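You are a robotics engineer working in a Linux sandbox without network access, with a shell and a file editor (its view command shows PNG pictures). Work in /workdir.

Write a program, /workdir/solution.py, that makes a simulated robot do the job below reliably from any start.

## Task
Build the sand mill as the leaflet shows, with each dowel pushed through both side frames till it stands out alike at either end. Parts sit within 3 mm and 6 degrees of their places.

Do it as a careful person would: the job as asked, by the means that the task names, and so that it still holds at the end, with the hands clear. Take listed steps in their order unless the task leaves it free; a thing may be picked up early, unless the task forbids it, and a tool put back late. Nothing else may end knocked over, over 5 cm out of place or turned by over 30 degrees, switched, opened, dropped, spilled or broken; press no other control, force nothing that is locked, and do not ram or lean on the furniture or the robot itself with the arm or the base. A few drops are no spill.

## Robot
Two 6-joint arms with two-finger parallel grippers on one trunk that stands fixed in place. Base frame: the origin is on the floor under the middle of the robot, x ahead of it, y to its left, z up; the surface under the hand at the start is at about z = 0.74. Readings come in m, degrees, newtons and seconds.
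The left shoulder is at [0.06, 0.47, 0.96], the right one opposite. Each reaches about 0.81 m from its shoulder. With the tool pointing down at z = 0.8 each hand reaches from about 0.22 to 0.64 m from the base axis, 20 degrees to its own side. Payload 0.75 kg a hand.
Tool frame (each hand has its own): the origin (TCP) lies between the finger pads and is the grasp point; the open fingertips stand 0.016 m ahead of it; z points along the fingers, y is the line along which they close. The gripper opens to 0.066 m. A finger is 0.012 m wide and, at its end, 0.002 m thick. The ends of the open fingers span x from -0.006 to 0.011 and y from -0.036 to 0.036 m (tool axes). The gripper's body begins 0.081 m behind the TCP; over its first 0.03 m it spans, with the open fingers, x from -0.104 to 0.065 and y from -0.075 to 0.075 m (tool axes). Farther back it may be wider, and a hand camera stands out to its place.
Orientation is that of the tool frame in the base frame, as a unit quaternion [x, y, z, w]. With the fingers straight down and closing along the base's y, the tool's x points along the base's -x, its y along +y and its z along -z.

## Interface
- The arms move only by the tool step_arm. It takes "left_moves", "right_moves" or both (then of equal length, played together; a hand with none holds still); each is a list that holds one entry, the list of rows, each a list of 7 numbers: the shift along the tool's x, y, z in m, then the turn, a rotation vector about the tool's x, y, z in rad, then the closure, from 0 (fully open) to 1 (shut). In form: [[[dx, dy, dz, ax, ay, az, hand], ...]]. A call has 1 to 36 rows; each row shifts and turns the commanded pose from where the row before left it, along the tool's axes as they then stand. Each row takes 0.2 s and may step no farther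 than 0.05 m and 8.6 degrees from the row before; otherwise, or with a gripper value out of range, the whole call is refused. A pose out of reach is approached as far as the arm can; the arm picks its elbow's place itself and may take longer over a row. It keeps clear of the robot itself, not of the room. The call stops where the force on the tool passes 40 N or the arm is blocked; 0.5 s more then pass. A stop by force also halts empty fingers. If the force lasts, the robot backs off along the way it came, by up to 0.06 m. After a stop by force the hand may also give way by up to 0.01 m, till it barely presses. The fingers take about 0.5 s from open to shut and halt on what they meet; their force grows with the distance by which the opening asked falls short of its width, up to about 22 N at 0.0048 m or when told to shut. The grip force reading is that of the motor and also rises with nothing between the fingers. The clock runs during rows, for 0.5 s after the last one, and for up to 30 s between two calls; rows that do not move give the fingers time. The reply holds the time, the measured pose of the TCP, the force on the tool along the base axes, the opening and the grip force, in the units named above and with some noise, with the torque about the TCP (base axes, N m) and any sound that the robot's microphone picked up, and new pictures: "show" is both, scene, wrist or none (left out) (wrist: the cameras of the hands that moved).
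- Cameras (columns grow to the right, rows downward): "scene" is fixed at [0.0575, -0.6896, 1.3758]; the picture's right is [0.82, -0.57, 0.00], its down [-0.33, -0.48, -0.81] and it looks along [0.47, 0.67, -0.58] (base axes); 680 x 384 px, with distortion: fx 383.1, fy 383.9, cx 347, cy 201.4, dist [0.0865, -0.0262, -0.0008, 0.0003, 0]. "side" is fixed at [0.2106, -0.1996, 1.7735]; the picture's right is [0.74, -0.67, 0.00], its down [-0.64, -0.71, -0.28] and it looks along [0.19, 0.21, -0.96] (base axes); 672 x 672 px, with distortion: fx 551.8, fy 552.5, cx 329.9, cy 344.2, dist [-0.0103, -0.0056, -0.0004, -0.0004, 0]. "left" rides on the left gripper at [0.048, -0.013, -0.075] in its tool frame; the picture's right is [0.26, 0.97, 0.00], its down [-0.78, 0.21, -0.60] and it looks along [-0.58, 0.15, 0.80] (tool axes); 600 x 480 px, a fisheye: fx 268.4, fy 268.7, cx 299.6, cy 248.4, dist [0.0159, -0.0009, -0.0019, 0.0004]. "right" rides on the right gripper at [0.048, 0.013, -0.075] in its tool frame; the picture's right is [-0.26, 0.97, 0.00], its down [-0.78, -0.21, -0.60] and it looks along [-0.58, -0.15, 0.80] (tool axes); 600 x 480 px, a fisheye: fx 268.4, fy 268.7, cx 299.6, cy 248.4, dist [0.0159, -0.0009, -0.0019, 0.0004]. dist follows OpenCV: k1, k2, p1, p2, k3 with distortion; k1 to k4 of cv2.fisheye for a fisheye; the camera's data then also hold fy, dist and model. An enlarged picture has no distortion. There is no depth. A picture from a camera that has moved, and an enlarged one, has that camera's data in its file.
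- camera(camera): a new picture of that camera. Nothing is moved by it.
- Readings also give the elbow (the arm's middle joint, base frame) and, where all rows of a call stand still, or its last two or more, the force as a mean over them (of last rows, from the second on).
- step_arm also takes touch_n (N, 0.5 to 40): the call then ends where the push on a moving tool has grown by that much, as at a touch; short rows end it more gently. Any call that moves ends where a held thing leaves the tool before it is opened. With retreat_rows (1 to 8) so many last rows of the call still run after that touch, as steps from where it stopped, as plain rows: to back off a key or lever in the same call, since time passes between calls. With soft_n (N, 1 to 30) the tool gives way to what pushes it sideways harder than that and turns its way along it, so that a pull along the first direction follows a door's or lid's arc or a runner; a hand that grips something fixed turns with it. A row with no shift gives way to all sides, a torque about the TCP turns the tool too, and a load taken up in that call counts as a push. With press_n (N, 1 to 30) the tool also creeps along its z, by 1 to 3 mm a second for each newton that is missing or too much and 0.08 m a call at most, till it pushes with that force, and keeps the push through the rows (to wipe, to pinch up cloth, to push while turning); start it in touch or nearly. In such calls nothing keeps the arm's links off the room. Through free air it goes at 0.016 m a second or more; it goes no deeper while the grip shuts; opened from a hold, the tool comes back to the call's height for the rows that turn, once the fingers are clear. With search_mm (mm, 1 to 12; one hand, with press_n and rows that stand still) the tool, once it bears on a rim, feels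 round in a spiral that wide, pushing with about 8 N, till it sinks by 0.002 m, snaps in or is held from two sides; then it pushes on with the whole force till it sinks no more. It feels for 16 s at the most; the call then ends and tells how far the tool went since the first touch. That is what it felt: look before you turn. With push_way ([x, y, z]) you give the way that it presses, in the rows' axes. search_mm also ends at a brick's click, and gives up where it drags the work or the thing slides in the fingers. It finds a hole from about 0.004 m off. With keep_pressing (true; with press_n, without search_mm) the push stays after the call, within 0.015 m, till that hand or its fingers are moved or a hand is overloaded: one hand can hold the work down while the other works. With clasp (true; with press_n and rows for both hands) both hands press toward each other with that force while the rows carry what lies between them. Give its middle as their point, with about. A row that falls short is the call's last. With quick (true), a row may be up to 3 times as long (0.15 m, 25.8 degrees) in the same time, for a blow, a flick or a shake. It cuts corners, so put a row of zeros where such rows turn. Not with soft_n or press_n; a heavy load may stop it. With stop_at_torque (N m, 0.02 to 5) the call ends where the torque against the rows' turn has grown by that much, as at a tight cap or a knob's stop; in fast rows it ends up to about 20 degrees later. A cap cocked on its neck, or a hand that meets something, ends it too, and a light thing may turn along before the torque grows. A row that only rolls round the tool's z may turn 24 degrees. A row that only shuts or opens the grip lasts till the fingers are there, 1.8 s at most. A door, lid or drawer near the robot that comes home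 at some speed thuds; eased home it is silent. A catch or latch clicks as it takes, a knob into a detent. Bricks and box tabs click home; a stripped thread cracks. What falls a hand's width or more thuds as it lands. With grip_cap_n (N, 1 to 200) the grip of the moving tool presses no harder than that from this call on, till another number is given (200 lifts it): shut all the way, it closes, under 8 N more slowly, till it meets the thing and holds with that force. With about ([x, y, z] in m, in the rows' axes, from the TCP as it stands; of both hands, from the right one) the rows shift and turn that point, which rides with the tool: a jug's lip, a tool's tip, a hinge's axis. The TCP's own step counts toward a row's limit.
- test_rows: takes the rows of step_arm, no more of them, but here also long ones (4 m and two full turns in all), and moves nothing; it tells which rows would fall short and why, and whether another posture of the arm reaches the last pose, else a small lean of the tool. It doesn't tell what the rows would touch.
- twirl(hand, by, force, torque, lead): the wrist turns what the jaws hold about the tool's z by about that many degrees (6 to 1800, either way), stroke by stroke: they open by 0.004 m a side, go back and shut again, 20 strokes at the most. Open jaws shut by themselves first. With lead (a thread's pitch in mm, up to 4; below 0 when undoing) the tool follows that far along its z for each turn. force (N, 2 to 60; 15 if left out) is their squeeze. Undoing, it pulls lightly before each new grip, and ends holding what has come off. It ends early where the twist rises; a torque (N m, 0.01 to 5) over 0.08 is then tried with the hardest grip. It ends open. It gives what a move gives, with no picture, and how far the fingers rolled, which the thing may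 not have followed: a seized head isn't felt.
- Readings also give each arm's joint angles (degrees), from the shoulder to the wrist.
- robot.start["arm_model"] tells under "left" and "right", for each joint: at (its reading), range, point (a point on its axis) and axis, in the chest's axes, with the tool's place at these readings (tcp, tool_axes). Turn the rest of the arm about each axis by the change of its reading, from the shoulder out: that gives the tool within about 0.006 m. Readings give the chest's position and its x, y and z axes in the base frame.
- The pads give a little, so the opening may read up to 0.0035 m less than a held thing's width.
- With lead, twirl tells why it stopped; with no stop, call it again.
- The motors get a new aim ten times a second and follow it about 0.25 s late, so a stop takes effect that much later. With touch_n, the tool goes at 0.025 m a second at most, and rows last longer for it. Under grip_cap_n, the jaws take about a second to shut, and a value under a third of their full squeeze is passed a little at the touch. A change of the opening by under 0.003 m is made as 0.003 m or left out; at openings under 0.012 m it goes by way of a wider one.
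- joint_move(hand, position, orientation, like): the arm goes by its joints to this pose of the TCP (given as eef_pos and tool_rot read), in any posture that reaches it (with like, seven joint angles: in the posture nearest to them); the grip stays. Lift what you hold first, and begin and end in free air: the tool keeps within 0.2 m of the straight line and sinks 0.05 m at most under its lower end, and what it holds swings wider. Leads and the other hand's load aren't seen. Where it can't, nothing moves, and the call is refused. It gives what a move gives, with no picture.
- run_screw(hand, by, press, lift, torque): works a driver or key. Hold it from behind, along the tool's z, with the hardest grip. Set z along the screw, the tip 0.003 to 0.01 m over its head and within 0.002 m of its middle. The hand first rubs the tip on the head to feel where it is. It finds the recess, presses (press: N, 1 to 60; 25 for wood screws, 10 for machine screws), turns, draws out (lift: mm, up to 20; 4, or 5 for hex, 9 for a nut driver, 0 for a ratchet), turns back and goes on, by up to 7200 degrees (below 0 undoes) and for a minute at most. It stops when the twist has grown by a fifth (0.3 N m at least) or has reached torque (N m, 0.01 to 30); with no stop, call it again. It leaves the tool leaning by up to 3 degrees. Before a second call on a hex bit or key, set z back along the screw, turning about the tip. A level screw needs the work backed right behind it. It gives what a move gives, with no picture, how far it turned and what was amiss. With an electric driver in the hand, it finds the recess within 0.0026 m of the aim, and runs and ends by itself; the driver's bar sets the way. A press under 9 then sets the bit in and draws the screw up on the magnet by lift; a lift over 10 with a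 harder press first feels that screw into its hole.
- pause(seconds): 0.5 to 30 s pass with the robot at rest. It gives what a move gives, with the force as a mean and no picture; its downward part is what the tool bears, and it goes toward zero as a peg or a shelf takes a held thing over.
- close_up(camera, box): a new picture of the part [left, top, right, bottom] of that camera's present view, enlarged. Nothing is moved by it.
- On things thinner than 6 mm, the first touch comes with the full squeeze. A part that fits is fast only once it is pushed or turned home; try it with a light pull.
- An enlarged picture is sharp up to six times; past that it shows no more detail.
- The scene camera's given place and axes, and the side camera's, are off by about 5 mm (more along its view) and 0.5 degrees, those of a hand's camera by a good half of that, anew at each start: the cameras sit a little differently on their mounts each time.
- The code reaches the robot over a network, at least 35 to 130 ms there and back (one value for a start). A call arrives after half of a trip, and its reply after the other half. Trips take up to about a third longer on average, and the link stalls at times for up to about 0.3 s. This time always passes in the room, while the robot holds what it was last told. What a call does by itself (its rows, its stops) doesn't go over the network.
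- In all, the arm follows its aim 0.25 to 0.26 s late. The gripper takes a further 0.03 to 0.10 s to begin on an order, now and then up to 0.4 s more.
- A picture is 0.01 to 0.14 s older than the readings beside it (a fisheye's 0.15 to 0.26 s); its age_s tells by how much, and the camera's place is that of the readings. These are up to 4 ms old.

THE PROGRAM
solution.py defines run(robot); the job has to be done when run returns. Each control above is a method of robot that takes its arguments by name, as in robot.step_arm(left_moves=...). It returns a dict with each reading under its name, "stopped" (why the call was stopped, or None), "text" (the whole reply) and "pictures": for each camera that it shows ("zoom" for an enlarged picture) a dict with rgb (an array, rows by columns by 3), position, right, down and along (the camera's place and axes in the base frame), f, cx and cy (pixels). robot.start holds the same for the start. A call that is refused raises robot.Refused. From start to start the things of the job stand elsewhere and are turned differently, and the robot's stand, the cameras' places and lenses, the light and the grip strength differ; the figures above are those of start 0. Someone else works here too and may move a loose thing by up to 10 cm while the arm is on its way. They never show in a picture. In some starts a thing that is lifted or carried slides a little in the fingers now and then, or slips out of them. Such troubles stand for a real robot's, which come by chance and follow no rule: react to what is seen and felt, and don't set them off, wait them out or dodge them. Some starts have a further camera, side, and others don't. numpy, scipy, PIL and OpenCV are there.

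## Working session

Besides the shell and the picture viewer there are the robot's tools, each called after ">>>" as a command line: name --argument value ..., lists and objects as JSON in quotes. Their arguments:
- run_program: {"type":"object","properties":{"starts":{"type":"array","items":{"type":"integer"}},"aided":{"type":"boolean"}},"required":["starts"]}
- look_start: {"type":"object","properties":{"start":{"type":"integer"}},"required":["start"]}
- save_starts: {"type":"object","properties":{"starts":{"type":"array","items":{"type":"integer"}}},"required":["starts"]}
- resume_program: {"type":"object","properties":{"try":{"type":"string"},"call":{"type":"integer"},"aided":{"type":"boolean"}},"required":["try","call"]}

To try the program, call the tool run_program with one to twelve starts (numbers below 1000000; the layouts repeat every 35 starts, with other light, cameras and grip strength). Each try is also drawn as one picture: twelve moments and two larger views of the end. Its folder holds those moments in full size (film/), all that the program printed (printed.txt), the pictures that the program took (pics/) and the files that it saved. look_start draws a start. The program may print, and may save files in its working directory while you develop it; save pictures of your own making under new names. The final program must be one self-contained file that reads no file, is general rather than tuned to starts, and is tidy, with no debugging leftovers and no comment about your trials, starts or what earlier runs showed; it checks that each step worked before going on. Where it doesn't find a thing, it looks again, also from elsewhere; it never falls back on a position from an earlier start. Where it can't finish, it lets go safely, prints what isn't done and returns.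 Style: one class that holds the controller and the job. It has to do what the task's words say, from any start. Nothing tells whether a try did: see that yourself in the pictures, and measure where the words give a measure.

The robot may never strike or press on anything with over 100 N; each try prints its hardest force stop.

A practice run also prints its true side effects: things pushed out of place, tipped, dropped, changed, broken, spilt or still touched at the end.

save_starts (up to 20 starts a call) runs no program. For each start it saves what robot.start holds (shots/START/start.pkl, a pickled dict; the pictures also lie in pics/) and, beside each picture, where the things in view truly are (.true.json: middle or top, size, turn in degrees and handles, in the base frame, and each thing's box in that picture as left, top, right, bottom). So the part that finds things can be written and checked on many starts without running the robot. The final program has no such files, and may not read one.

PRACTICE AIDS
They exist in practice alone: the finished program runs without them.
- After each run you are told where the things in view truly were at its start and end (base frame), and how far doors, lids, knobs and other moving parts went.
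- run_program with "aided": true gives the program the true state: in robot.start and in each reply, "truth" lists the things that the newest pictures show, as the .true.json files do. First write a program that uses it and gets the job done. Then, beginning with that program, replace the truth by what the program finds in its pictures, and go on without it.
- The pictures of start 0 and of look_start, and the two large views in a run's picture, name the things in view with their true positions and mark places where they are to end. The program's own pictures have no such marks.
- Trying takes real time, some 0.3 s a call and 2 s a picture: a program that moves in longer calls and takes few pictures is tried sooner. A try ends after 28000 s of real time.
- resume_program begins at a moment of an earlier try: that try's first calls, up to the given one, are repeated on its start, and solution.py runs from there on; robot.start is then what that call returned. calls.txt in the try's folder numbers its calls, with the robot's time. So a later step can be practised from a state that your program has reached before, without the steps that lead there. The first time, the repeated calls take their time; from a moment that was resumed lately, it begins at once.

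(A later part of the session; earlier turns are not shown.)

```bash
cd /workdir && cat src/f_sight2.py src/c_vision2.py
```

```text
    # ------------------------------------------------------------ searching

    def upright(self, T, mm, degrees):
        """A spread that is given in the room's axes, in those of a thing at that pose."""
        change = adjoint(pose(turn=T[:3, :3].T))
        return change @ spread(mm, degrees) @ change.T

    def snap(self, hand):
        """A picture, kept together with the readings that go with it."""
        picture = self.develop(hand, self.robot.camera(camera=hand)["pictures"][hand])
        return dict(picture, reply=self.reply, eye=self.place(hand + " camera"))

    def revisit(self, views):
        """Goes through earlier pictures, with the arms thought back to where they were."""
        present = self.reply
        for view in views:
            self.take(view["reply"])
            view["eye"] = self.place(view["hand"] + " camera")
            view["tilt"] = np.sqrt(np.trace(self.doubt(view["hand"] + " camera")[3:, 3:]) / 2) / DEG + 0.5
            yield view
        self.take(present)

    def verify(self, views, kind, poses, beside, loose):
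        """Fits a part's edges near each of these poses. For the best pose: the evidence, the pose, and each view's fit."""
        def fit_in(view, T):
            back, tilt, far = inv(view["eye"]), view["tilt"] + 2 * loose, 15 if kind == "leaflet" else 3
            screens = view["screens"] + [(form["solids"], back @ place, 0.3 * MM) for form, place in beside]
            return fit(view, SHAPES[kind], back @ T, self.upright(T, np.add((far, far, 2), 2 * tilt), (tilt, tilt, 5)), screens)

        tried = [(T, [fit_in(view, T) for view in views]) for T in poses]
        evidence = [sum(map(support, fits)) for _, fits in tried]
        return max(evidence), *tried[np.argmax(evidence)]

    def seek(self, views, kind, loose=False):
        """Searches pictures for a thing, or for a holder with its load: as it is laid out or, if loose, lying any way.
        Gives the evidence, the pose, and what verify says of each part."""
        members, best = LOADS.get(kind, [(kind, VARIANTS.get(kind, np.eye(4)[None]))]), (0, None, None)
        for rest, turn, materials in RESTING[kind][:None if loose else 1]:
            for view in self.revisit(views):
                view["screens"] = self.screens(view["hand"], view["eye"])
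                alike = [(SHAPES[other]["solids"], inv(view["eye"]) @ self.place(name), 3 * MM)
                         for name, other in self.kind.items() if {*RESTING[other][0][2]} & {*materials}]
                colour, taken = suits(view, materials) - 0.4, covered(view, view["screens"])
                view["colour"] = np.where(covered(view, alike) | off_table(view, self.table), 0,
                                          np.where(taken, colour.clip(0), colour))
                view["table"] = np.where(taken, 0, 0.4 * (suits(view, [TABLE]) - 0.6))
            shapes = [(SHAPES[part], rest @ poses[0]) for part, poses in LOADS.get(kind, ())] + [(SHAPES[kind], rest)]
            for merit, T in sightings(views, shapes, turn, self.table, self.obstacles(), self.dice):
                placed = [(form, T @ local) for form, local in shapes]
                checks = [self.verify(views, part, T @ rest @ poses, placed[:k] + placed[k + 1:], loose)
                          for k, (part, poses) in enumerate(members)]
                evidence = merit * sum(max(check[0], 0) for check in checks)
                say('   sighting',kind,'%.1f m%.2f'%(evidence,merit),mmdeg(T)[[0,1,5]],turn)
                if evidence > best[0]:
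                    best = (evidence, T @ rest, checks)
        return best

    def adopt(self, views, kind, T, checks, loose=False):
        """Takes what seek has found into the filter."""
        name, tilt = self.missing(kind)[0], 0.15 + 3 * (loose or kind in VARIANTS)
        T = T if kind in LOADS else checks[0][1]
        doubt = self.upright(T, (40, 40, 2.5 * tilt), (tilt, tilt, 20)) + spread(0, (0, 10 * (kind in WHEELS), 0))
        self.add(name, None, T, doubt, kind)
        for (part, _), (evidence, place, fits) in zip(LOADS.get(kind, [(kind, None)]), checks):
            member = name
            if kind in LOADS:
                if evidence < 1 or not self.missing(part):
                    continue
                member = self.missing(part)[0]
                self.add(member, name, inv(T) @ place, spread((0.7, 1.5, 0.5), 0.6), part)
            order = np.argsort([-support(found) for found in fits])
            for k, view in enumerate(self.revisit([views[k] for k in order])):
                if k:
                    self.match(view, member)
                else:
                    self.absorb(member, view["hand"] + " camera", fits[order[0]])
            self.attach(member, None)
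            if loose:
                self.ground(member)
            say('FOUND',member,mmdeg(self.place(member)),round(evidence,1))

    def ground(self, name, height=3):
        """Takes in that a part lies on the table, if it seems to come within so many millimetres of it."""
        points = SHAPES[self.kind[name]]["points"]
        for _ in range(3):
            heights = apply(self.place(name), points)[:, 2] - TABLE_TOP
            if heights.min() < height * MM:
                rates = adjoint(pose(-points[heights.argmin()])) @ self.rates(name)
                self.assume(self.place(name)[2:3, :3] @ rates[:3], [-heights.min()], 0.3 * MM)

    def missing(self, *kinds):
        return [name for kind in kinds for name in NAMES.get(kind, [kind]) if name not in self.kind]

    def overview(self, hand, x, y, tilt, distance):
        tool = shift(x, y * SIDE[hand], TABLE_TOP / MM) @ pointing(0, tilt, 180) @ shift(z=-distance)
        self.step_aside(OTHER[hand])
        self.go(hand, self.joints(hand, tool))

    def survey(self):
        """Looks over the table, and again from other places while something is missing.
        The base comes first: its pictures tell how the cameras really point."""
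        views, loose = [], bool(self.kind)
        self.empty_hands()
        for attempt in range(3):
            for hand in HANDS:
                for x, y, tilt, distance in OVERVIEWS:
                    if attempt:
                        self.watch(hand, np.array([x * MM, y * MM * SIDE[hand], TABLE_TOP]), [])
                    else:
                        self.overview(hand, x, y, tilt, distance)
                    views.append(self.snap(hand))
            if self.missing("base"):
                (evidence, *found), view = max(((self.seek([view], "base"), view) for view in views), key=lambda v: v[0][0])
                if evidence < EVIDENCE:
                    continue
                self.adopt([view], "base", *found)
            for view in self.revisit(sorted(views, key=lambda view: norm((view["eye"] - self.place("base"))[:3, 3]))):
                self.match(view, "base")
            bare = sum(bare_table(view, view["eye"]) for view in self.revisit(views))
            self.table = ConvexHull(GROUND[bare > 0][:, :2]).equations
            say('TABLE',GROUND[bare>0].min(0),GROUND[bare>0].max(0))
            for kind in RESTING:
                while self.missing(kind):
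                    evidence, *found = self.seek(views[-16:], kind, loose)
                    if evidence < EVIDENCE:
                        break
                    self.adopt(views[-16:], kind, *found, loose)
            if not self.missing("leaflet", *HOLDS):
                break
            loose = True
        if self.missing(*HOLDS):
            raise Failure(f"the {self.missing(*HOLDS)[0]} can't be found")
        self.surveyed = True

    def find(self, name):
        """Looks for a part that isn't where it was thought to be: around that place first, then everywhere."""
        kind, last, views = name.split()[0], self.place(name), []
        if name not in self.fitted:
            self.kind.pop(name, None)
        focus = np.r_[last[:2, 3], TABLE_TOP]
        free = sorted((hand for hand in HANDS if not self.held(hand)), key=lambda hand: -SIDE[hand] * focus[1])
        for hand in (free * 2)[:1] * 2 + free * 2:
            if not self.watch(hand, focus, []):
                continue
            views.append(self.snap(hand))
            evidence, *found = self.seek(views, kind, True) if len(views) % 2 == 0 else (0,)
            if evidence > 2 * EVIDENCE:
                self.fitted.pop(name, None)
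                self.kind.pop(name, None)
                self.adopt(views, kind, *found, True)
                break
        if name not in self.kind:
            self.survey_anew(kind, last)
        if name == "base":
            self.orient_base(last)

    def survey_anew(self, kind, last):
        """Surveys the table for a part. The holder that it was in is looked for again too, with all its load."""
        def near(name, T):
            return name not in self.fitted and self.parent[name] is None and norm((self.place(name) - T)[:2, 3]) < 0.08

        holders = [name for name, load in LOADS.items() if load[0][0] == kind and name in self.kind and near(name, last)]
        for holder in holders:
            self.kind = {name: other for name, other in self.kind.items()
                         if not (other in (holder, kind) and near(name, self.place(holder)))}
        try:
            self.survey()
        finally:
            self.kind.update(zip(holders, holders))

    def orient_base(self, like):
        if (inv(like) @ self.place("base"))[0, 0] < 0:
            self.turn_round("base")

    def review(self):
        """Sees from above whether the base and the parts that stand about are still where they were."""
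        names = ["base", *self.standing()]
        seen = []
        for hand in HANDS:
            self.overview(hand, *OVERVIEWS[0])
            seen.append(self.look(hand, *names))
        for name, results in zip(names, zip(*seen)):
            if False in results and True not in results:
                self.find(name)

    def standing(self):
        return [name for name in ("tray", "hopper", "sieve", *WHEELS) if name in self.kind and self.parent[name] is None]


# ---------------------------------------------------------------- finding things

def lying(materials, *ways):
    """Poses on the table, each given as height, tilt about x, and how far either way its turn about z matters."""
    return [(shift(z=height) @ about(0, tilt), turn, materials) for height, tilt, turn in ways]


# In the order in which they are searched for. The first of each thing's poses is the one that it is laid out in.
WOODS = [WOOD, BROWN, BEECH, END_GRAIN]
RESTING = {
    "base": lying([TEAL], (18, 0, 90)), "prop": lying([BLUE], (0, 0, 90)), "rack": lying(WOODS, (0, 0, 90)),
    "hopper": lying([ORANGE], (0, 0, 0), (44, 180, 0), (17, 70, 180)),
    "sieve": lying([GREEN], (0, 0, 0), (21, 180, 0), (27, 90, 180)),
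    "yellow": lying([YELLOW], (28, 0, 90), (20, 90, 0)), "red": lying([RED], (28, 0, 90), (20, 90, 0)),
    "rest": lying(WOODS, (0, 0, 90)), "cradle": lying(WOODS, (0, 0, 90)),
    "leaflet": lying(list(range(1, len(COLOURS))), (10, 0, 30)),
    "tray": lying([WHITE], (0, 0, 90), (27, 180, 90), (19, 90, 180)),
    "deck": lying([BLUE], (12, 0, 180), (0, 0, 180)) + lying(WOODS, (6, 180, 180)),
    "frame": lying(WOODS, (18, 0, 180), (3, 90, 180), (3, -90, 180)),
    "dowel": lying(WOODS, (15, 0, 90), (5, 0, 90))}
# Holders are known by what they hold: its kind and the poses that it may have there.
LOADS = {"rack": [("frame", shift(0, y, 18) @ about(2, [0, 180])) for y in (-27, 27)],
         "rest": [("dowel", shift([x], 0, 15)) for x in (-66, -22, 22, 66)],
         "prop": [("deck", shift([0], 0, 12) @ about(2, [0, 180]))]}
# What a thing's colours leave open.
VARIANTS = {"leaflet": shift(y=[-90, -60, -30, 0, 30, 60, 90]), **dict.fromkeys(WHEELS, about(1, [0, 15, 30]))}
NAMES = {"frame": ["frame 1", "frame 2"], "dowel": ["dowel 1", "dowel 2", "dowel 3", "dowel 4"]}
GROUND = np.stack(np.meshgrid(np.arange(0.1, 1.0, 0.008), np.arange(-0.8, 0.8, 0.008), TABLE_TOP, indexing="ij"), -1)[:, :, 0]
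# The left hand's views of the table: x and y of the point looked at, the tool's tilt and its distance.
OVERVIEWS = ((345, 60, 5, 315), (640, 80, 36, 440), (640, 380, 36, 440), (345, 420, 5, 315))


def support(found):
    """How much a fit speaks for the part being there."""
    return np.sqrt(found["count"]) * (found["share"] - 0.5) if found else 0.0


def look_up(picture, image, points, otherwise):
    """The image's values at points that are given in the camera's axes."""
    seen = in_view(picture, points)
    column, row = np.moveaxis(project(picture, points) * seen[..., None] + 0.5, -1, 0).astype(int)
    return np.where(seen, image[row, column], otherwise)


def suits(picture, materials):
    """An image of how well each pixel suits these materials, and no other better."""
    if "alike" not in picture:
        picture["alike"] = np.array([likeness(picture["tone"], material) for material in range(len(COLOURS))])
        picture["odds"] = picture["alike"] / COLOURS[:, 4:].prod(1)[:, None, None] ** 0.7
    lead = picture["odds"][materials].max(0) / picture["odds"].max(0)
    return np.minimum(2 * picture["alike"][materials].max(0), 1) * lead


def bare_table(picture, camera):
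    """The cells of the ground that a picture shows to be one piece of bare table."""
    bare = np.uint8(look_up(picture, suits(picture, [TABLE]), apply(inv(camera), GROUND), 0) > 0.6)
    labels = cv2.connectedComponents(cv2.morphologyEx(bare, cv2.MORPH_OPEN, np.ones((3, 3), np.uint8)))[1]
    sizes = np.bincount(labels.ravel(), minlength=2)[1:]
    return np.isin(labels, 1 + np.flatnonzero(sizes > sizes.max() / 4))


def within(hull, points, margin=0.0):
    return (points[..., :2] @ hull[:, :2].T + hull[:, 2] < -margin).all(-1)


def coarse(picture, test):
    """An image of the pixels whose rays (camera's axes) pass a test, and of their neighbours."""
    rows, columns = picture["rgb"].shape[:2]
    grid = np.stack(np.meshgrid(np.arange(2, columns, 4), np.arange(2, rows, 4)), -1)
    mask = test(rays(picture, grid).reshape(-1, 3)).reshape(grid.shape[:2])
    return cv2.resize(cv2.dilate(np.uint8(mask), np.ones((2, 2), np.uint8)), (columns, rows)) > 0


def covered(picture, bodies):
    return coarse(picture, lambda ways: hidden(2 * ways, bodies))


def at_height(eyes, ways, height):
    """Where rays come down to that height over the table."""
    return eyes + ways * ((TABLE_TOP + height - eyes[..., 2]) / np.minimum(ways[:, 2], -0.01))[:, None]


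def off_table(picture, hull):
    eye = picture["eye"]
    return coarse(picture, lambda ways: ~within(hull, at_height(eye[:3, 3], ways @ eye[:3, :3].T, 0)))


def probes(shapes, dice):
    """Points inside these shapes, and points on the table around them."""
    bodies = [apply(T, body["corners"]) for form, T in shapes for body in form["solids"]]
    areas = np.array([ConvexHull(corners).area for corners in bodies])
    inside = np.array([dice.dirichlet(np.full(len(bodies[k]), 3 / len(bodies[k]))) @ bodies[k]
                       for k in dice.choice(len(bodies), 120, p=areas / areas.sum())])
    corners = np.vstack(bodies)
    rim = corners[ConvexHull(corners[:, :2]).vertices] * [1, 1, 0]
    rim = np.vstack([rim, rim[:1]])
    lengths = np.r_[0, np.cumsum(norm(np.diff(rim, axis=0)))]
    rim = resample(rim, lengths, np.linspace(0, lengths[-1], 40, endpoint=False))
    around = rim + 0.009 * unit(np.cross(np.roll(rim, -1, 0) - np.roll(rim, 1, 0), Z))
    return inside, dice.permutation(around)


def sightings(views, shapes, turn, hull, boxes, dice):
    """Poses on the table, with their merit: the shapes cover their colour, with table all around, and lie in no box."""
    inside, around = map(np.float32, probes(shapes, dice))

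    def poses(tries):
        return pose(tries * [1, 1, 0] + TABLE_TOP * Z, spin(2, tries[..., 2]))

    def merit(tries, step):
        total, seen, world = 0, 0.5, np.float32(poses(tries))
        for view in views:
            T = np.float32(inv(view["eye"])) @ world
            colour = look_up(view, view["colour"], apply(T, inside[::step]), 0)
            total += colour.mean(-1) + look_up(view, view["table"], apply(T, around[::step]), 0).mean(-1)
            seen += (colour != 0).mean(-1)
        return total / seen - (box_gaps(apply(world, inside[::2 * step]), boxes) < 0).mean(-1)

    ways = [rays(view, np.argwhere(view["colour"] > 0.2)[:, ::-1]) @ view["eye"][:3, :3].T for view in views]
    eyes = np.repeat([view["eye"][:3, 3] for view in views], list(map(len, ways)), 0)
    some = dice.integers(max(len(eyes), 1), size=50000 * bool(len(eyes)))
    eyes, ways, points = eyes[some], np.vstack(ways)[some], inside[dice.integers(len(inside), size=len(some))]
    turns = dice.uniform(-turn, turn, len(some)) * DEG
    tries = np.c_[(at_height(eyes, ways, points[:, 2]) - (spin(2, turns) @ points[..., None])[..., 0])[:, :2], turns]
    tries = tries[within(hull, tries)][:4000]
    if not len(tries):
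        return []
    radius = norm(around - around.mean(0)).mean()

    def distinct(tries, merits, apart, count):
        kept = []
        for k in np.argsort(-merits):
            if len(kept) < count and all(norm((tries[k] - tries[kept]) * [1, 1, radius]) > apart * radius):
                kept.append(k)
        return kept

    best = tries[distinct(tries, merit(tries, 4), 0.7, 12)]
    for scatter in (0.25, 0.15, 0.08, 0.04, 0.02):
        tries = best[:, None] + dice.normal(0, scatter, (len(best), 50, 3)) * [radius, radius, turn > 0]
        tries[:, 0] = best
        merits = merit(tries, 1)
        best = np.take_along_axis(tries, np.argsort(-merits)[:, :4, None], 1).mean(1)
    merits = merits.max(1)
    say('   merits',np.round(np.sort(merits)[::-1],2))
    return [(merits[k], poses(best[k])) for k in distinct(best, merits, 0.3, 8) if merits[k] > max(0.08, merits.max() / 2)]
```

```bash
cd /workdir && cat src/k_run.py src/h_handle.py
```

```text
    def assemble(self):
        """Does the steps of the leaflet that are still to do."""
        if self.missing(*HOLDS):
            self.survey()
        if not (self.fitted or self.dowels and np.allclose(self.site, self.place("base"), atol=0.03)):
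            self.empty_hands(but="base")
            self.place_base()
            back = inv(self.place("base"))
            self.frames = sorted(NAMES["frame"], key=lambda name: self.place(name)[0, 3])
            self.dowels = sorted(NAMES["dowel"], key=lambda name: norm((back @ self.place(name))[:3, 3]))
            self.first_side = np.sign((back @ self.place(self.frames[0]))[1, 3])

        def on(part, x=0, y=0, z=0):
            return lambda: self.place(part) @ shift(x, y, z)

        steps = [(self.seat, "tray", on("base", z=-12), 12, ["base"], "base"),
                 (self.seat, self.frames[0], on("base", y=25 * self.first_side), 11, ["base"], "base"),
                 (self.seat, self.frames[1], on("base", y=-25 * self.first_side), 11, ["base"], "base"),
                 (self.axle, self.dowels[0], "low axle", "yellow"),
                 (self.axle, self.dowels[1], "high axle", "red"),
                 (self.seat, "deck", lambda: self.across_frames(0, 140), 27, self.frames, "base"),
                 (self.pin, self.dowels[2], "low pin"),
                 (self.pin, self.dowels[3], "high pin"),
                 (self.seat, "hopper", on("deck", -14, 0, -6), 12, ["deck"], "deck"),
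                 (self.seat, "sieve", on("hopper", z=37), 7, ["deck", "hopper"], "hopper")]
        for step, name, *details in steps:
            if name not in self.fitted:
                step(name, *details)
        self.check_seat("hopper", "sieve")

    # ------------------------------------------------------------ setbacks

    def withdraw(self, hand):
        """Takes a hand out of a narrow place, the way that it came."""
        name = self.held(hand)
        if name in self.fitted and name in self.dowels and self.depth(name, 1) < 2:
            wheel = dict(zip(self.dowels, WHEELS)).get(name)
            if wheel not in self.fitted or self.parent[wheel] in HANDS and self.depth(name, 0) < 22:
                self.pull_out(hand)
        if name in self.fitted:
            return self.let_go(hand, "base", 30 if name in self.dowels else 110)
        if name is None:
            if self.closure[hand] == 1:
                self.set_opening(hand, self.opening[hand] + SLACK, 3)
            way = -self.place(hand)[:3, 2]
        elif name in self.dowels and self.gaps(hand, self.q[hand], boxes_of([(SITE, self.place("base"))])) < -0.04:
            way = -self.place(name)[:3, 1]
        else:
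            way = Z
        tools = pose(np.arange(0, 0.121, 0.01)[:, None] * way) @ self.place(hand)
        q = self.joints(hand, tools)
        reach = np.isfinite(q).all(1).cumprod().sum()
        gaps = self.gaps(hand, q[:reach], self.obstacles(hand)).clip(max=0.015)
        if gaps.argmax():
            self.line(hand, tools[gaps.argmax()], 0.15, False)

    def empty_hands(self, but=None):
        """Sets down what the hands hold: properly if that can be done, else just as it is."""
        for hand in HANDS:
            name = self.held(hand)
            try:
                if name not in (None, but):
                    self.put_aside(name, self.holder if name in WHEELS else None)
            except Setback:
                if self.dropped(hand) or self.parent[name] not in HANDS:
                    raise
                self.lay_down(self.parent[name])
                self.find(name)

    def dropped(self, hand):
        """Whether the part that a hand should hold is gone."""
        return bool(self.held(hand)) and self.opening[hand] < min(self.gripped[hand] / 3, 2)

    def recover(self, suspects, again):
        """After a setback: frees the hands, and finds out where everything is."""
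        self.adrift, self.firm = {*HANDS}, {}
        self.take(self.robot.pause(seconds=1.0))
        self.lost.update(name for name in suspects if name in self.kind and self.parent[name] not in HANDS)
        for hand in filter(self.dropped, HANDS):
            name = self.held(hand)
            self.attach(name, "base" if name in self.fitted else None)
            self.loosen(name, self.jolt(name))
            if name not in self.fitted:
                self.local[name][2, 3] = TABLE_TOP
                self.lost.add(name)
        for hand in sorted(HANDS, key=lambda hand: self.held(hand) not in self.dowels):
            self.withdraw(hand)
        for hand in HANDS:
            name = self.held(hand)
            if name in suspects:
                self.loosen(name, self.jolt(name))
                if not self.held(OTHER[hand]) and self.watch(OTHER[hand], self.place(name)[:3, 3], [name]):
                    self.look(OTHER[hand], name)
                again |= self.look(hand, name)[0] is False
        if self.fitted:
            self.jostled(2, 2)
        off, dowel = self.worst_dowel()
        if off > 23:
            self.loosen(dowel, spread(3, 6))
            self.thread(dowel)
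        self.find_lost()
        if again or off > 3 or abs(self.worst_lean()) > 2:
            self.empty_hands()
        if not self.missing(*HOLDS) and not any(map(self.held, HANDS)):
            self.review()
            self.settle()

    def find_lost(self):
        while self.lost:
            name = min(self.lost)
            self.find(name)
            self.lost.discard(name)

    def build(self):
        """Builds the mill, and takes the work up again after setbacks. True if it is done."""
        setbacks = []
        while sum(done == len(self.fitted) for done, _ in setbacks) < 8 and len(setbacks) < 25:
            try:
                if setbacks:
                    self.recover(setbacks[-1][1][1:], setbacks.count(setbacks[-1]) > 1)
                self.assemble()
                return True
            except Failure as error:
                print("Giving up:", error)
                break
            except Exception as error:
                setbacks.append((len(self.fitted), error.args if isinstance(error, Setback) else (repr(error),)))
                print("Setback:", setbacks[-1][1][0])
                say('SETBACK',error.args,[f.name for f in traceback.extract_tb(error.__traceback__)][1:],'' if isinstance(error,Setback) else 'BUG '+traceback.format_exc())
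        return False

    def finish(self):
        """Sets down what the hands still hold, and takes them out of the way. What fails is tried once more."""
        self.firm = {}
        for step in (*(partial(self.withdraw, hand) for hand in HANDS), self.empty_hands,
                     *(partial(self.step_aside, hand) for hand in HANDS)):
            for _ in range(2):
                try:
                    step()
                    break
                except Exception as error:
                    print("While clearing away:", error)

    def run(self):
        done = self.build()
        self.finish()
        if done:
            print("The sand mill is built.")
        else:
            parts = [name for kind in HOLDS for name in NAMES.get(kind, [kind]) if name not in ("base", *self.fitted)]
            print("Not done:", "fitting the " + ", ".join(parts) if parts else "the last check of the mill")


def run(robot):
    SandMill(robot).run()

    # ------------------------------------------------------------ handling parts

    def travel(self, hand, stops):
        for stop in stops:
            path = between(self.q[hand], stop, 16)
            narrow = self.gaps(hand, path, self.obstacles(hand)).min() < 0.7 * CLEARANCE
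            self.follow(hand, path[1:], 0.5 if narrow or self.held(hand) in WHEELS else 1)

    def go(self, hand, goal, make_way=True):
        """Moves an arm through free air to a posture. The other arm steps aside if it has to."""
        if np.allclose(goal, self.q[hand], atol=0.7 * DEG):
            return
        if not np.isfinite(goal).all():
            raise Setback(f"the {hand} arm is too short")
        taken = make_way and self.gaps(hand, goal, boxes_of(self.other_arm(hand))) < 15 * MM
        stops = None if taken else self.route(hand, goal, 1 if make_way else 3)
        if stops is None and make_way:
            self.step_aside(OTHER[hand], hand_shapes(hand, self.tool(hand, goal), FULL_OPENING))
            stops = self.route(hand, goal)
        if stops is None:
            self.shunned[hand].append(goal)
            raise Setback(f"the {hand} arm finds no way")
        self.travel(hand, stops)

    def step_aside(self, hand, keep_clear=()):
        """Takes an arm out of the other's way. A load stays over the table, on the arm's own side."""
        if hand in self.firm or self.held(hand) in self.fitted:
            return
        if not self.held(hand):
            return self.go(hand, PARKED[hand], False)
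        places = self.dice.uniform((0.25, 0.15, 0.82), (0.55, 0.55, 1.05), (600, 3)) * [1, SIDE[hand], 1]
        q = self.joints(hand, pose(places, spin(2, self.dice.normal(0, 0.6, 600)) @ self.place(hand)[:3, :3]))
        q = q[np.isfinite(strain(q))]
        gap = self.gaps(hand, q, self.obstacles(hand, more=keep_clear))
        cost = strain(q) + self.load_risk(hand, q) + 0.5 * np.abs(q - self.q[hand]).max(1) - 50 * gap
        cost -= 8 * SIDE[hand] * self.tool(hand, q)[:, 1, 3]
        self.go(hand, q[cost.argmin()], False)

    def clear_for(self, hand, tools, opening):
        """Has the other arm step aside if it is near these poses of the tool."""
        other = OTHER[hand]
        if self.gaps(hand, self.joints(hand, tools), boxes_of(self.arm_shapes(other)), opening).min() < 1.5 * CLEARANCE:
            self.step_aside(other, [shape for tool in tools for shape in hand_shapes(hand, tool, FULL_OPENING)])

    def watch(self, hand, focus, names, keep_clear=()):
        """Brings a hand to where it sees these parts well. False if it finds no such place."""
        if self.closure[hand] and not self.held(hand):
            self.set_opening(hand, FULL_OPENING)
        for k, q in enumerate(self.viewpoints(hand, focus, names, keep_clear)[:5]):
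            stops = [] if np.allclose(q, self.q[hand], atol=0.7 * DEG) else self.route(hand, q, 1 + k // 2)
            if stops is not None:
                self.travel(hand, stops)
                return True
        return False

    def grip(self, hand, name, hold, grasp, askew=np.eye(4)):
        """Goes to a part, looking at it on the way in, and shuts the fingers on it."""
        width = HOLDS[self.kind[name]]["width"][hold]
        opening = min(width + SLACK, FULL_OPENING)
        back = self.joints(hand, self.place(name) @ grasp @ shift(z=-60))
        wide = self.gaps(hand, back, self.obstacles(hand), FULL_OPENING) > 8 * MM
        self.set_opening(hand, FULL_OPENING if wide else opening)
        self.go(hand, back, self.parent[name] not in HANDS)
        if not self.look(hand, name, close=True)[0]:
            raise Setback(f"the {name} isn't where it was", name)
        self.set_opening(hand, opening)
        self.line(hand, self.place(name) @ grasp @ shift(z=-20), 0.5)
        if self.look(hand, name)[0] is False:
            raise Setback(f"the {name} isn't where it was", name)
        self.trim(hand, self.place(name) @ grasp, 1.5)
        self.set_opening(hand, 0, 4)
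        if not width - 5 < self.opening[hand] < width + 7:
            raise Setback(f"the fingers missed the {name}", name)
        self.attach(name, hand)
        self.hold[hand], self.gripped[hand] = hold, self.opening[hand]
        square = grasp @ inv(askew)
        self.local[name] = exp(log(self.local[name] @ square) * [1, 0, 1, 0, 1, 0]) @ inv(square)
        self.loosen(name, spread(1, 1.5))
        if name in self.dowels and grasp[1, 3] > 0:
            self.turn_round(name)

    def check_hold(self, hand, mm=1.0, degrees=1.5):
        """Measures anew how the part lies in the fingers."""
        name = self.held(hand)
        self.loosen(name, self.slip(name, mm, degrees))
        if self.look(hand, name)[0] is False:
            raise Setback(f"the {name} has slipped", name)

    def pick(self, hand, name, hold, grasp, askew):
        self.clear_for(hand, self.place(name) @ grasp @ shift(z=[0, -60]), FULL_OPENING)
        self.grip(hand, name, hold, grasp, askew)
        height = self.place(name)[2, 3] + LIFT
        for _ in range(2):
            if self.place(name)[2, 3] < height - 7 * MM:
                self.line(hand, pose((height - self.place(name)[2, 3]) * Z) @ self.place(hand), 0.2, False)
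                self.check_hold(hand, 2, 3)

    def draw_back(self, hand, length):
        """Draws the tool straight back by so many millimetres, or as far as the arm can."""
        tools = self.place(hand) @ shift(z=-np.linspace(0, length, 12))
        q = self.joints(hand, tools)
        reach = np.cumprod(np.abs(np.diff(q, axis=0)).max(1) < 15 * DEG).sum()
        self.line(hand, tools[reach], 0.4)

    def let_go(self, hand, parent, back=50, steady=None):
        """Opens the fingers and draws them back. Loose between them, a part is first steadied at that pose."""
        name, width = self.held(hand), self.opening[hand] + 1
        tool = None if steady is None else self.bring(hand, steady)
        self.attach(name, parent)
        if steady is not None:
            self.set_opening(hand, width + 3.5)
            self.trim(hand, pose(2 * MM * Z) @ tool, 1.0, 0.1)
            self.local[name] = inv(self.place(parent)) @ steady
        self.set_opening(hand, width + SLACK, 3)
        self.draw_back(hand, back)
        self.loosen(name, spread(0.7, 1))

    def hand_over(self, giver, value):
        """Passes a part to the other hand, in the air over the table."""
        name, taker = self.held(giver), OTHER[giver]
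        kind, boxes = self.kind[name], self.obstacles(but=[name])
        cost = self.passes(kind, giver, inv(self.local[name]), self.opening[giver] + 1, value[taker])
        best = np.argsort(cost, None)[:min(24, np.isfinite(cost).sum())]
        turns, takes = np.unravel_index(best, cost.shape)
        grasps = symmetries(kind, 15)[turns] @ HOLDS[kind]["tool"][takes]
        places = pose(self.dice.uniform((0.26, -0.25, 0.8), (0.55, 0.25, 1.1), (12000, 3)),
                      Rotation.random(12000, self.dice).as_matrix())
        giving = self.joints(giver, places @ inv(self.local[name]) @ shift(z=[[0], [-50]]))
        ease = strain(giving).mean(0) + 0.3 * np.nan_to_num(np.abs(giving[0] - self.q[giver]).max(1))
        some = np.argsort(ease)[:min(2000, np.isfinite(ease).sum())]
        places, giving = places[some], giving[:, some]
        taking = self.joints(taker, places[:, None] @ grasps @ shift(z=[[[0]], [[-60]]]))
        total = (ease[some] + 0.8 * self.load_risk(giver, giving[0]))[:, None] + strain(taking).mean(0) + cost.ravel()[best]
        total += 0.2 * np.nan_to_num(np.abs(taking[0] - PARKED[taker]).max(-1))
        total += np.where(np.abs(taking[0] - taking[1]).max(-1) < 30 * DEG, 0, np.inf)
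        order = np.argsort(total, None)[:min(3000, np.isfinite(total).sum())]
        for first in range(0, len(order), 100):
            k, g = np.unravel_index(order[first:first + 100], total.shape)
            gap = np.minimum(self.gaps(giver, giving[:, k], boxes), self.gaps(taker, taking[:, k, g], boxes, FULL_OPENING))
            clear = np.flatnonzero(gap.min(0) > 1.3 * CLEARANCE)
            if len(clear):
                k, g = k[clear[0]], g[clear[0]]
                break
        else:
            raise Setback(f"the {name} can't be passed on")
        self.clear_for(giver, self.tool(giver, giving[:, k]), None)
        self.go(giver, giving[0, k])
        self.check_hold(giver)
        self.grip(taker, name, takes[g], grasps[g])
        self.set_opening(giver, self.opening[giver] + SLACK + 1, 3)
        self.draw_back(giver, 50)
        self.check_hold(taker, 2, 4)

    def fetch(self, name, value, direct=False):
        """Gets a part into a hand in one of the holds that are worth most; unless it has to be direct, if need be
        by way of a handier place on the table. Gives the hand."""
        kind, free = self.kind[name], [hand for hand in HANDS if self.held(hand) in (None, name)]
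        ahead = self.with_passes(kind, value, 2 * (len(free) - 1))
        if self.parent[name] not in HANDS:
            cost, hand, *grasp = self.best_grasp(name, ahead, free)
            if np.isinf(cost) and len(free) < 2:
                self.empty_hands()
                return self.fetch(name, value, direct)
            if np.isinf(cost) and not direct and np.isfinite([*value.values()]).any():
                self.put_aside(name, min(HANDS, key=lambda h: value[h].min()))
                return self.fetch(name, value, True)
            if np.isinf(cost):
                raise Setback(f"the {name} is out of reach", name)
            self.pick(hand, name, *grasp)
        for rounds in (1, 0) if len(free) == 2 else ():
            hand = self.parent[name]
            if self.hold[hand] is None or value[hand][self.hold[hand]] > ahead[hand][self.hold[hand]]:
                ahead = self.with_passes(kind, value, rounds)
                self.hand_over(hand, ahead)
        return self.parent[name]

    def move(self, name, spots, costs=0):
        """Sets a part down on the table, at the handiest of these poses."""
        hand = self.fetch(name, self.worth(name, spots, LIFT * Z, extra=costs), True)
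        goals = spots[:, None] @ symmetries(self.kind[name])
        cost = self.efforts(hand, self.bring(hand, goals), self.opening[hand] + 1, np.reshape(costs, (-1, 1)),
                            self.obstacles(but=[name]), LIFT * Z)
        if np.isinf(cost.min()):
            self.hold[hand] = None
            raise Setback(f"there is no room to set the {name} down")
        goal = goals[np.unravel_index(cost.argmin(), cost.shape)]
        tools = self.bring(hand, shift(z=[0, 35]) @ goal)
        self.clear_for(hand, tools, None)
        self.go(hand, self.joints(hand, tools[1]))
        self.check_hold(hand)
        self.line(hand, self.bring(hand, shift(z=7) @ goal), 0.3)
        self.line(hand, self.bring(hand, shift(z=-1) @ goal), 0.1, False)
        self.let_go(hand, None)
        self.ground(name, 12)
        self.loosen(name, self.jolt(name) / 4)
        if self.look(hand, name, close=True)[0] is False:
            raise Setback(f"the {name} didn't stay where it was put", name)

    def put_aside(self, name, taker=None):
        """Sets a part down in a free place that the work doesn't need; for a taker, where that hand can pick it up."""
        kind = self.kind[name]
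        rest, turn, _ = RESTING[kind][kind in ("frame", "deck", "dowel")]
        x, y, turns = np.meshgrid(np.arange(240, 640, 25), np.arange(-500, 501, 25), np.arange(0, 2 * turn + 1, 30)[:-1 if turn else 1])
        # The fingertips stand out below the deck, so it is let go a little above the table.
        spots = shift(x.ravel(), y.ravel(), TABLE_TOP / MM + 5 * (kind == "deck")) @ about(2, turns.ravel()) @ rest
        points = apply(spots, SHAPES[kind]["points"])
        gap = box_gaps(points, boxes_of(self.things([name]) + self.reserved)).min(1)
        costs = 3 * np.maximum(1 - gap / 0.07, 0) ** 2 + 2 * norm(spots[:, :2, 3] - self.place(name)[:2, 3])
        costs[(gap < 0.02) | ~within(self.table, points, 0.04).all(1)] = np.inf
        tools = spots[:, None] @ symmetries(kind, 30) @ HOLDS[kind]["tool"][0]
        ease = {hand: (strain(self.joints(hand, tools)) + 2 * tools[..., 2, 2] + 2).min(1) for hand in HANDS}
        nearer = min(HANDS, key=lambda hand: norm(self.place(name)[:3, 3] - self.shoulder[hand]))
        costs += (ease[taker] if taker else np.minimum(*ease.values())) + 0.5 * ease[nearer].clip(max=4)
        some = np.argsort(costs)[:min(600, np.isfinite(costs).sum()):6]
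        if taker:
            costs[some] += self.efforts(taker, tools[some], HOLDS[kind]["width"][0], 0, self.obstacles(but=[name]), LIFT * Z).min(1)
        self.move(name, spots[some], costs[some])

    def lay_down(self, hand):
        """Lets go of a load just above a free part of the table, whichever way it lies in the fingers."""
        name, count = self.held(hand), 3000
        tools = pointing(*self.dice.uniform((-180, 0, -180), (180, 90, 180), (count, 3)).T)
        points = apply(tools @ self.local[name], SHAPES[self.kind[name]]["points"])
        places = np.c_[self.dice.uniform((0.25, -0.5), (0.6, 0.5), (count, 2)), TABLE_TOP + 6 * MM - points[..., 2].min(1)]
        tools = pose(places) @ tools
        q = self.joints(hand, shift(z=[[0], [40]]) @ tools)
        some = np.flatnonzero(np.isfinite(strain(q)).all(0))
        gap = box_gaps(points[some] + places[some, None], boxes_of(self.things([name]) + self.reserved)).min(1)
        cost = strain(q[0, some]) + self.load_risk(hand, q[0, some]) + 20 * places[some, 2] - 60 * gap
        cost[self.gaps(hand, q[0, some], self.obstacles(hand, [name]), self.opening[hand] + SLACK) < 8 * MM] += 100
        self.go(hand, q[1, some[cost.argmin()]])
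        self.line(hand, tools[some[cost.argmin()]], 0.2, False)
        self.let_go(hand, None)
```

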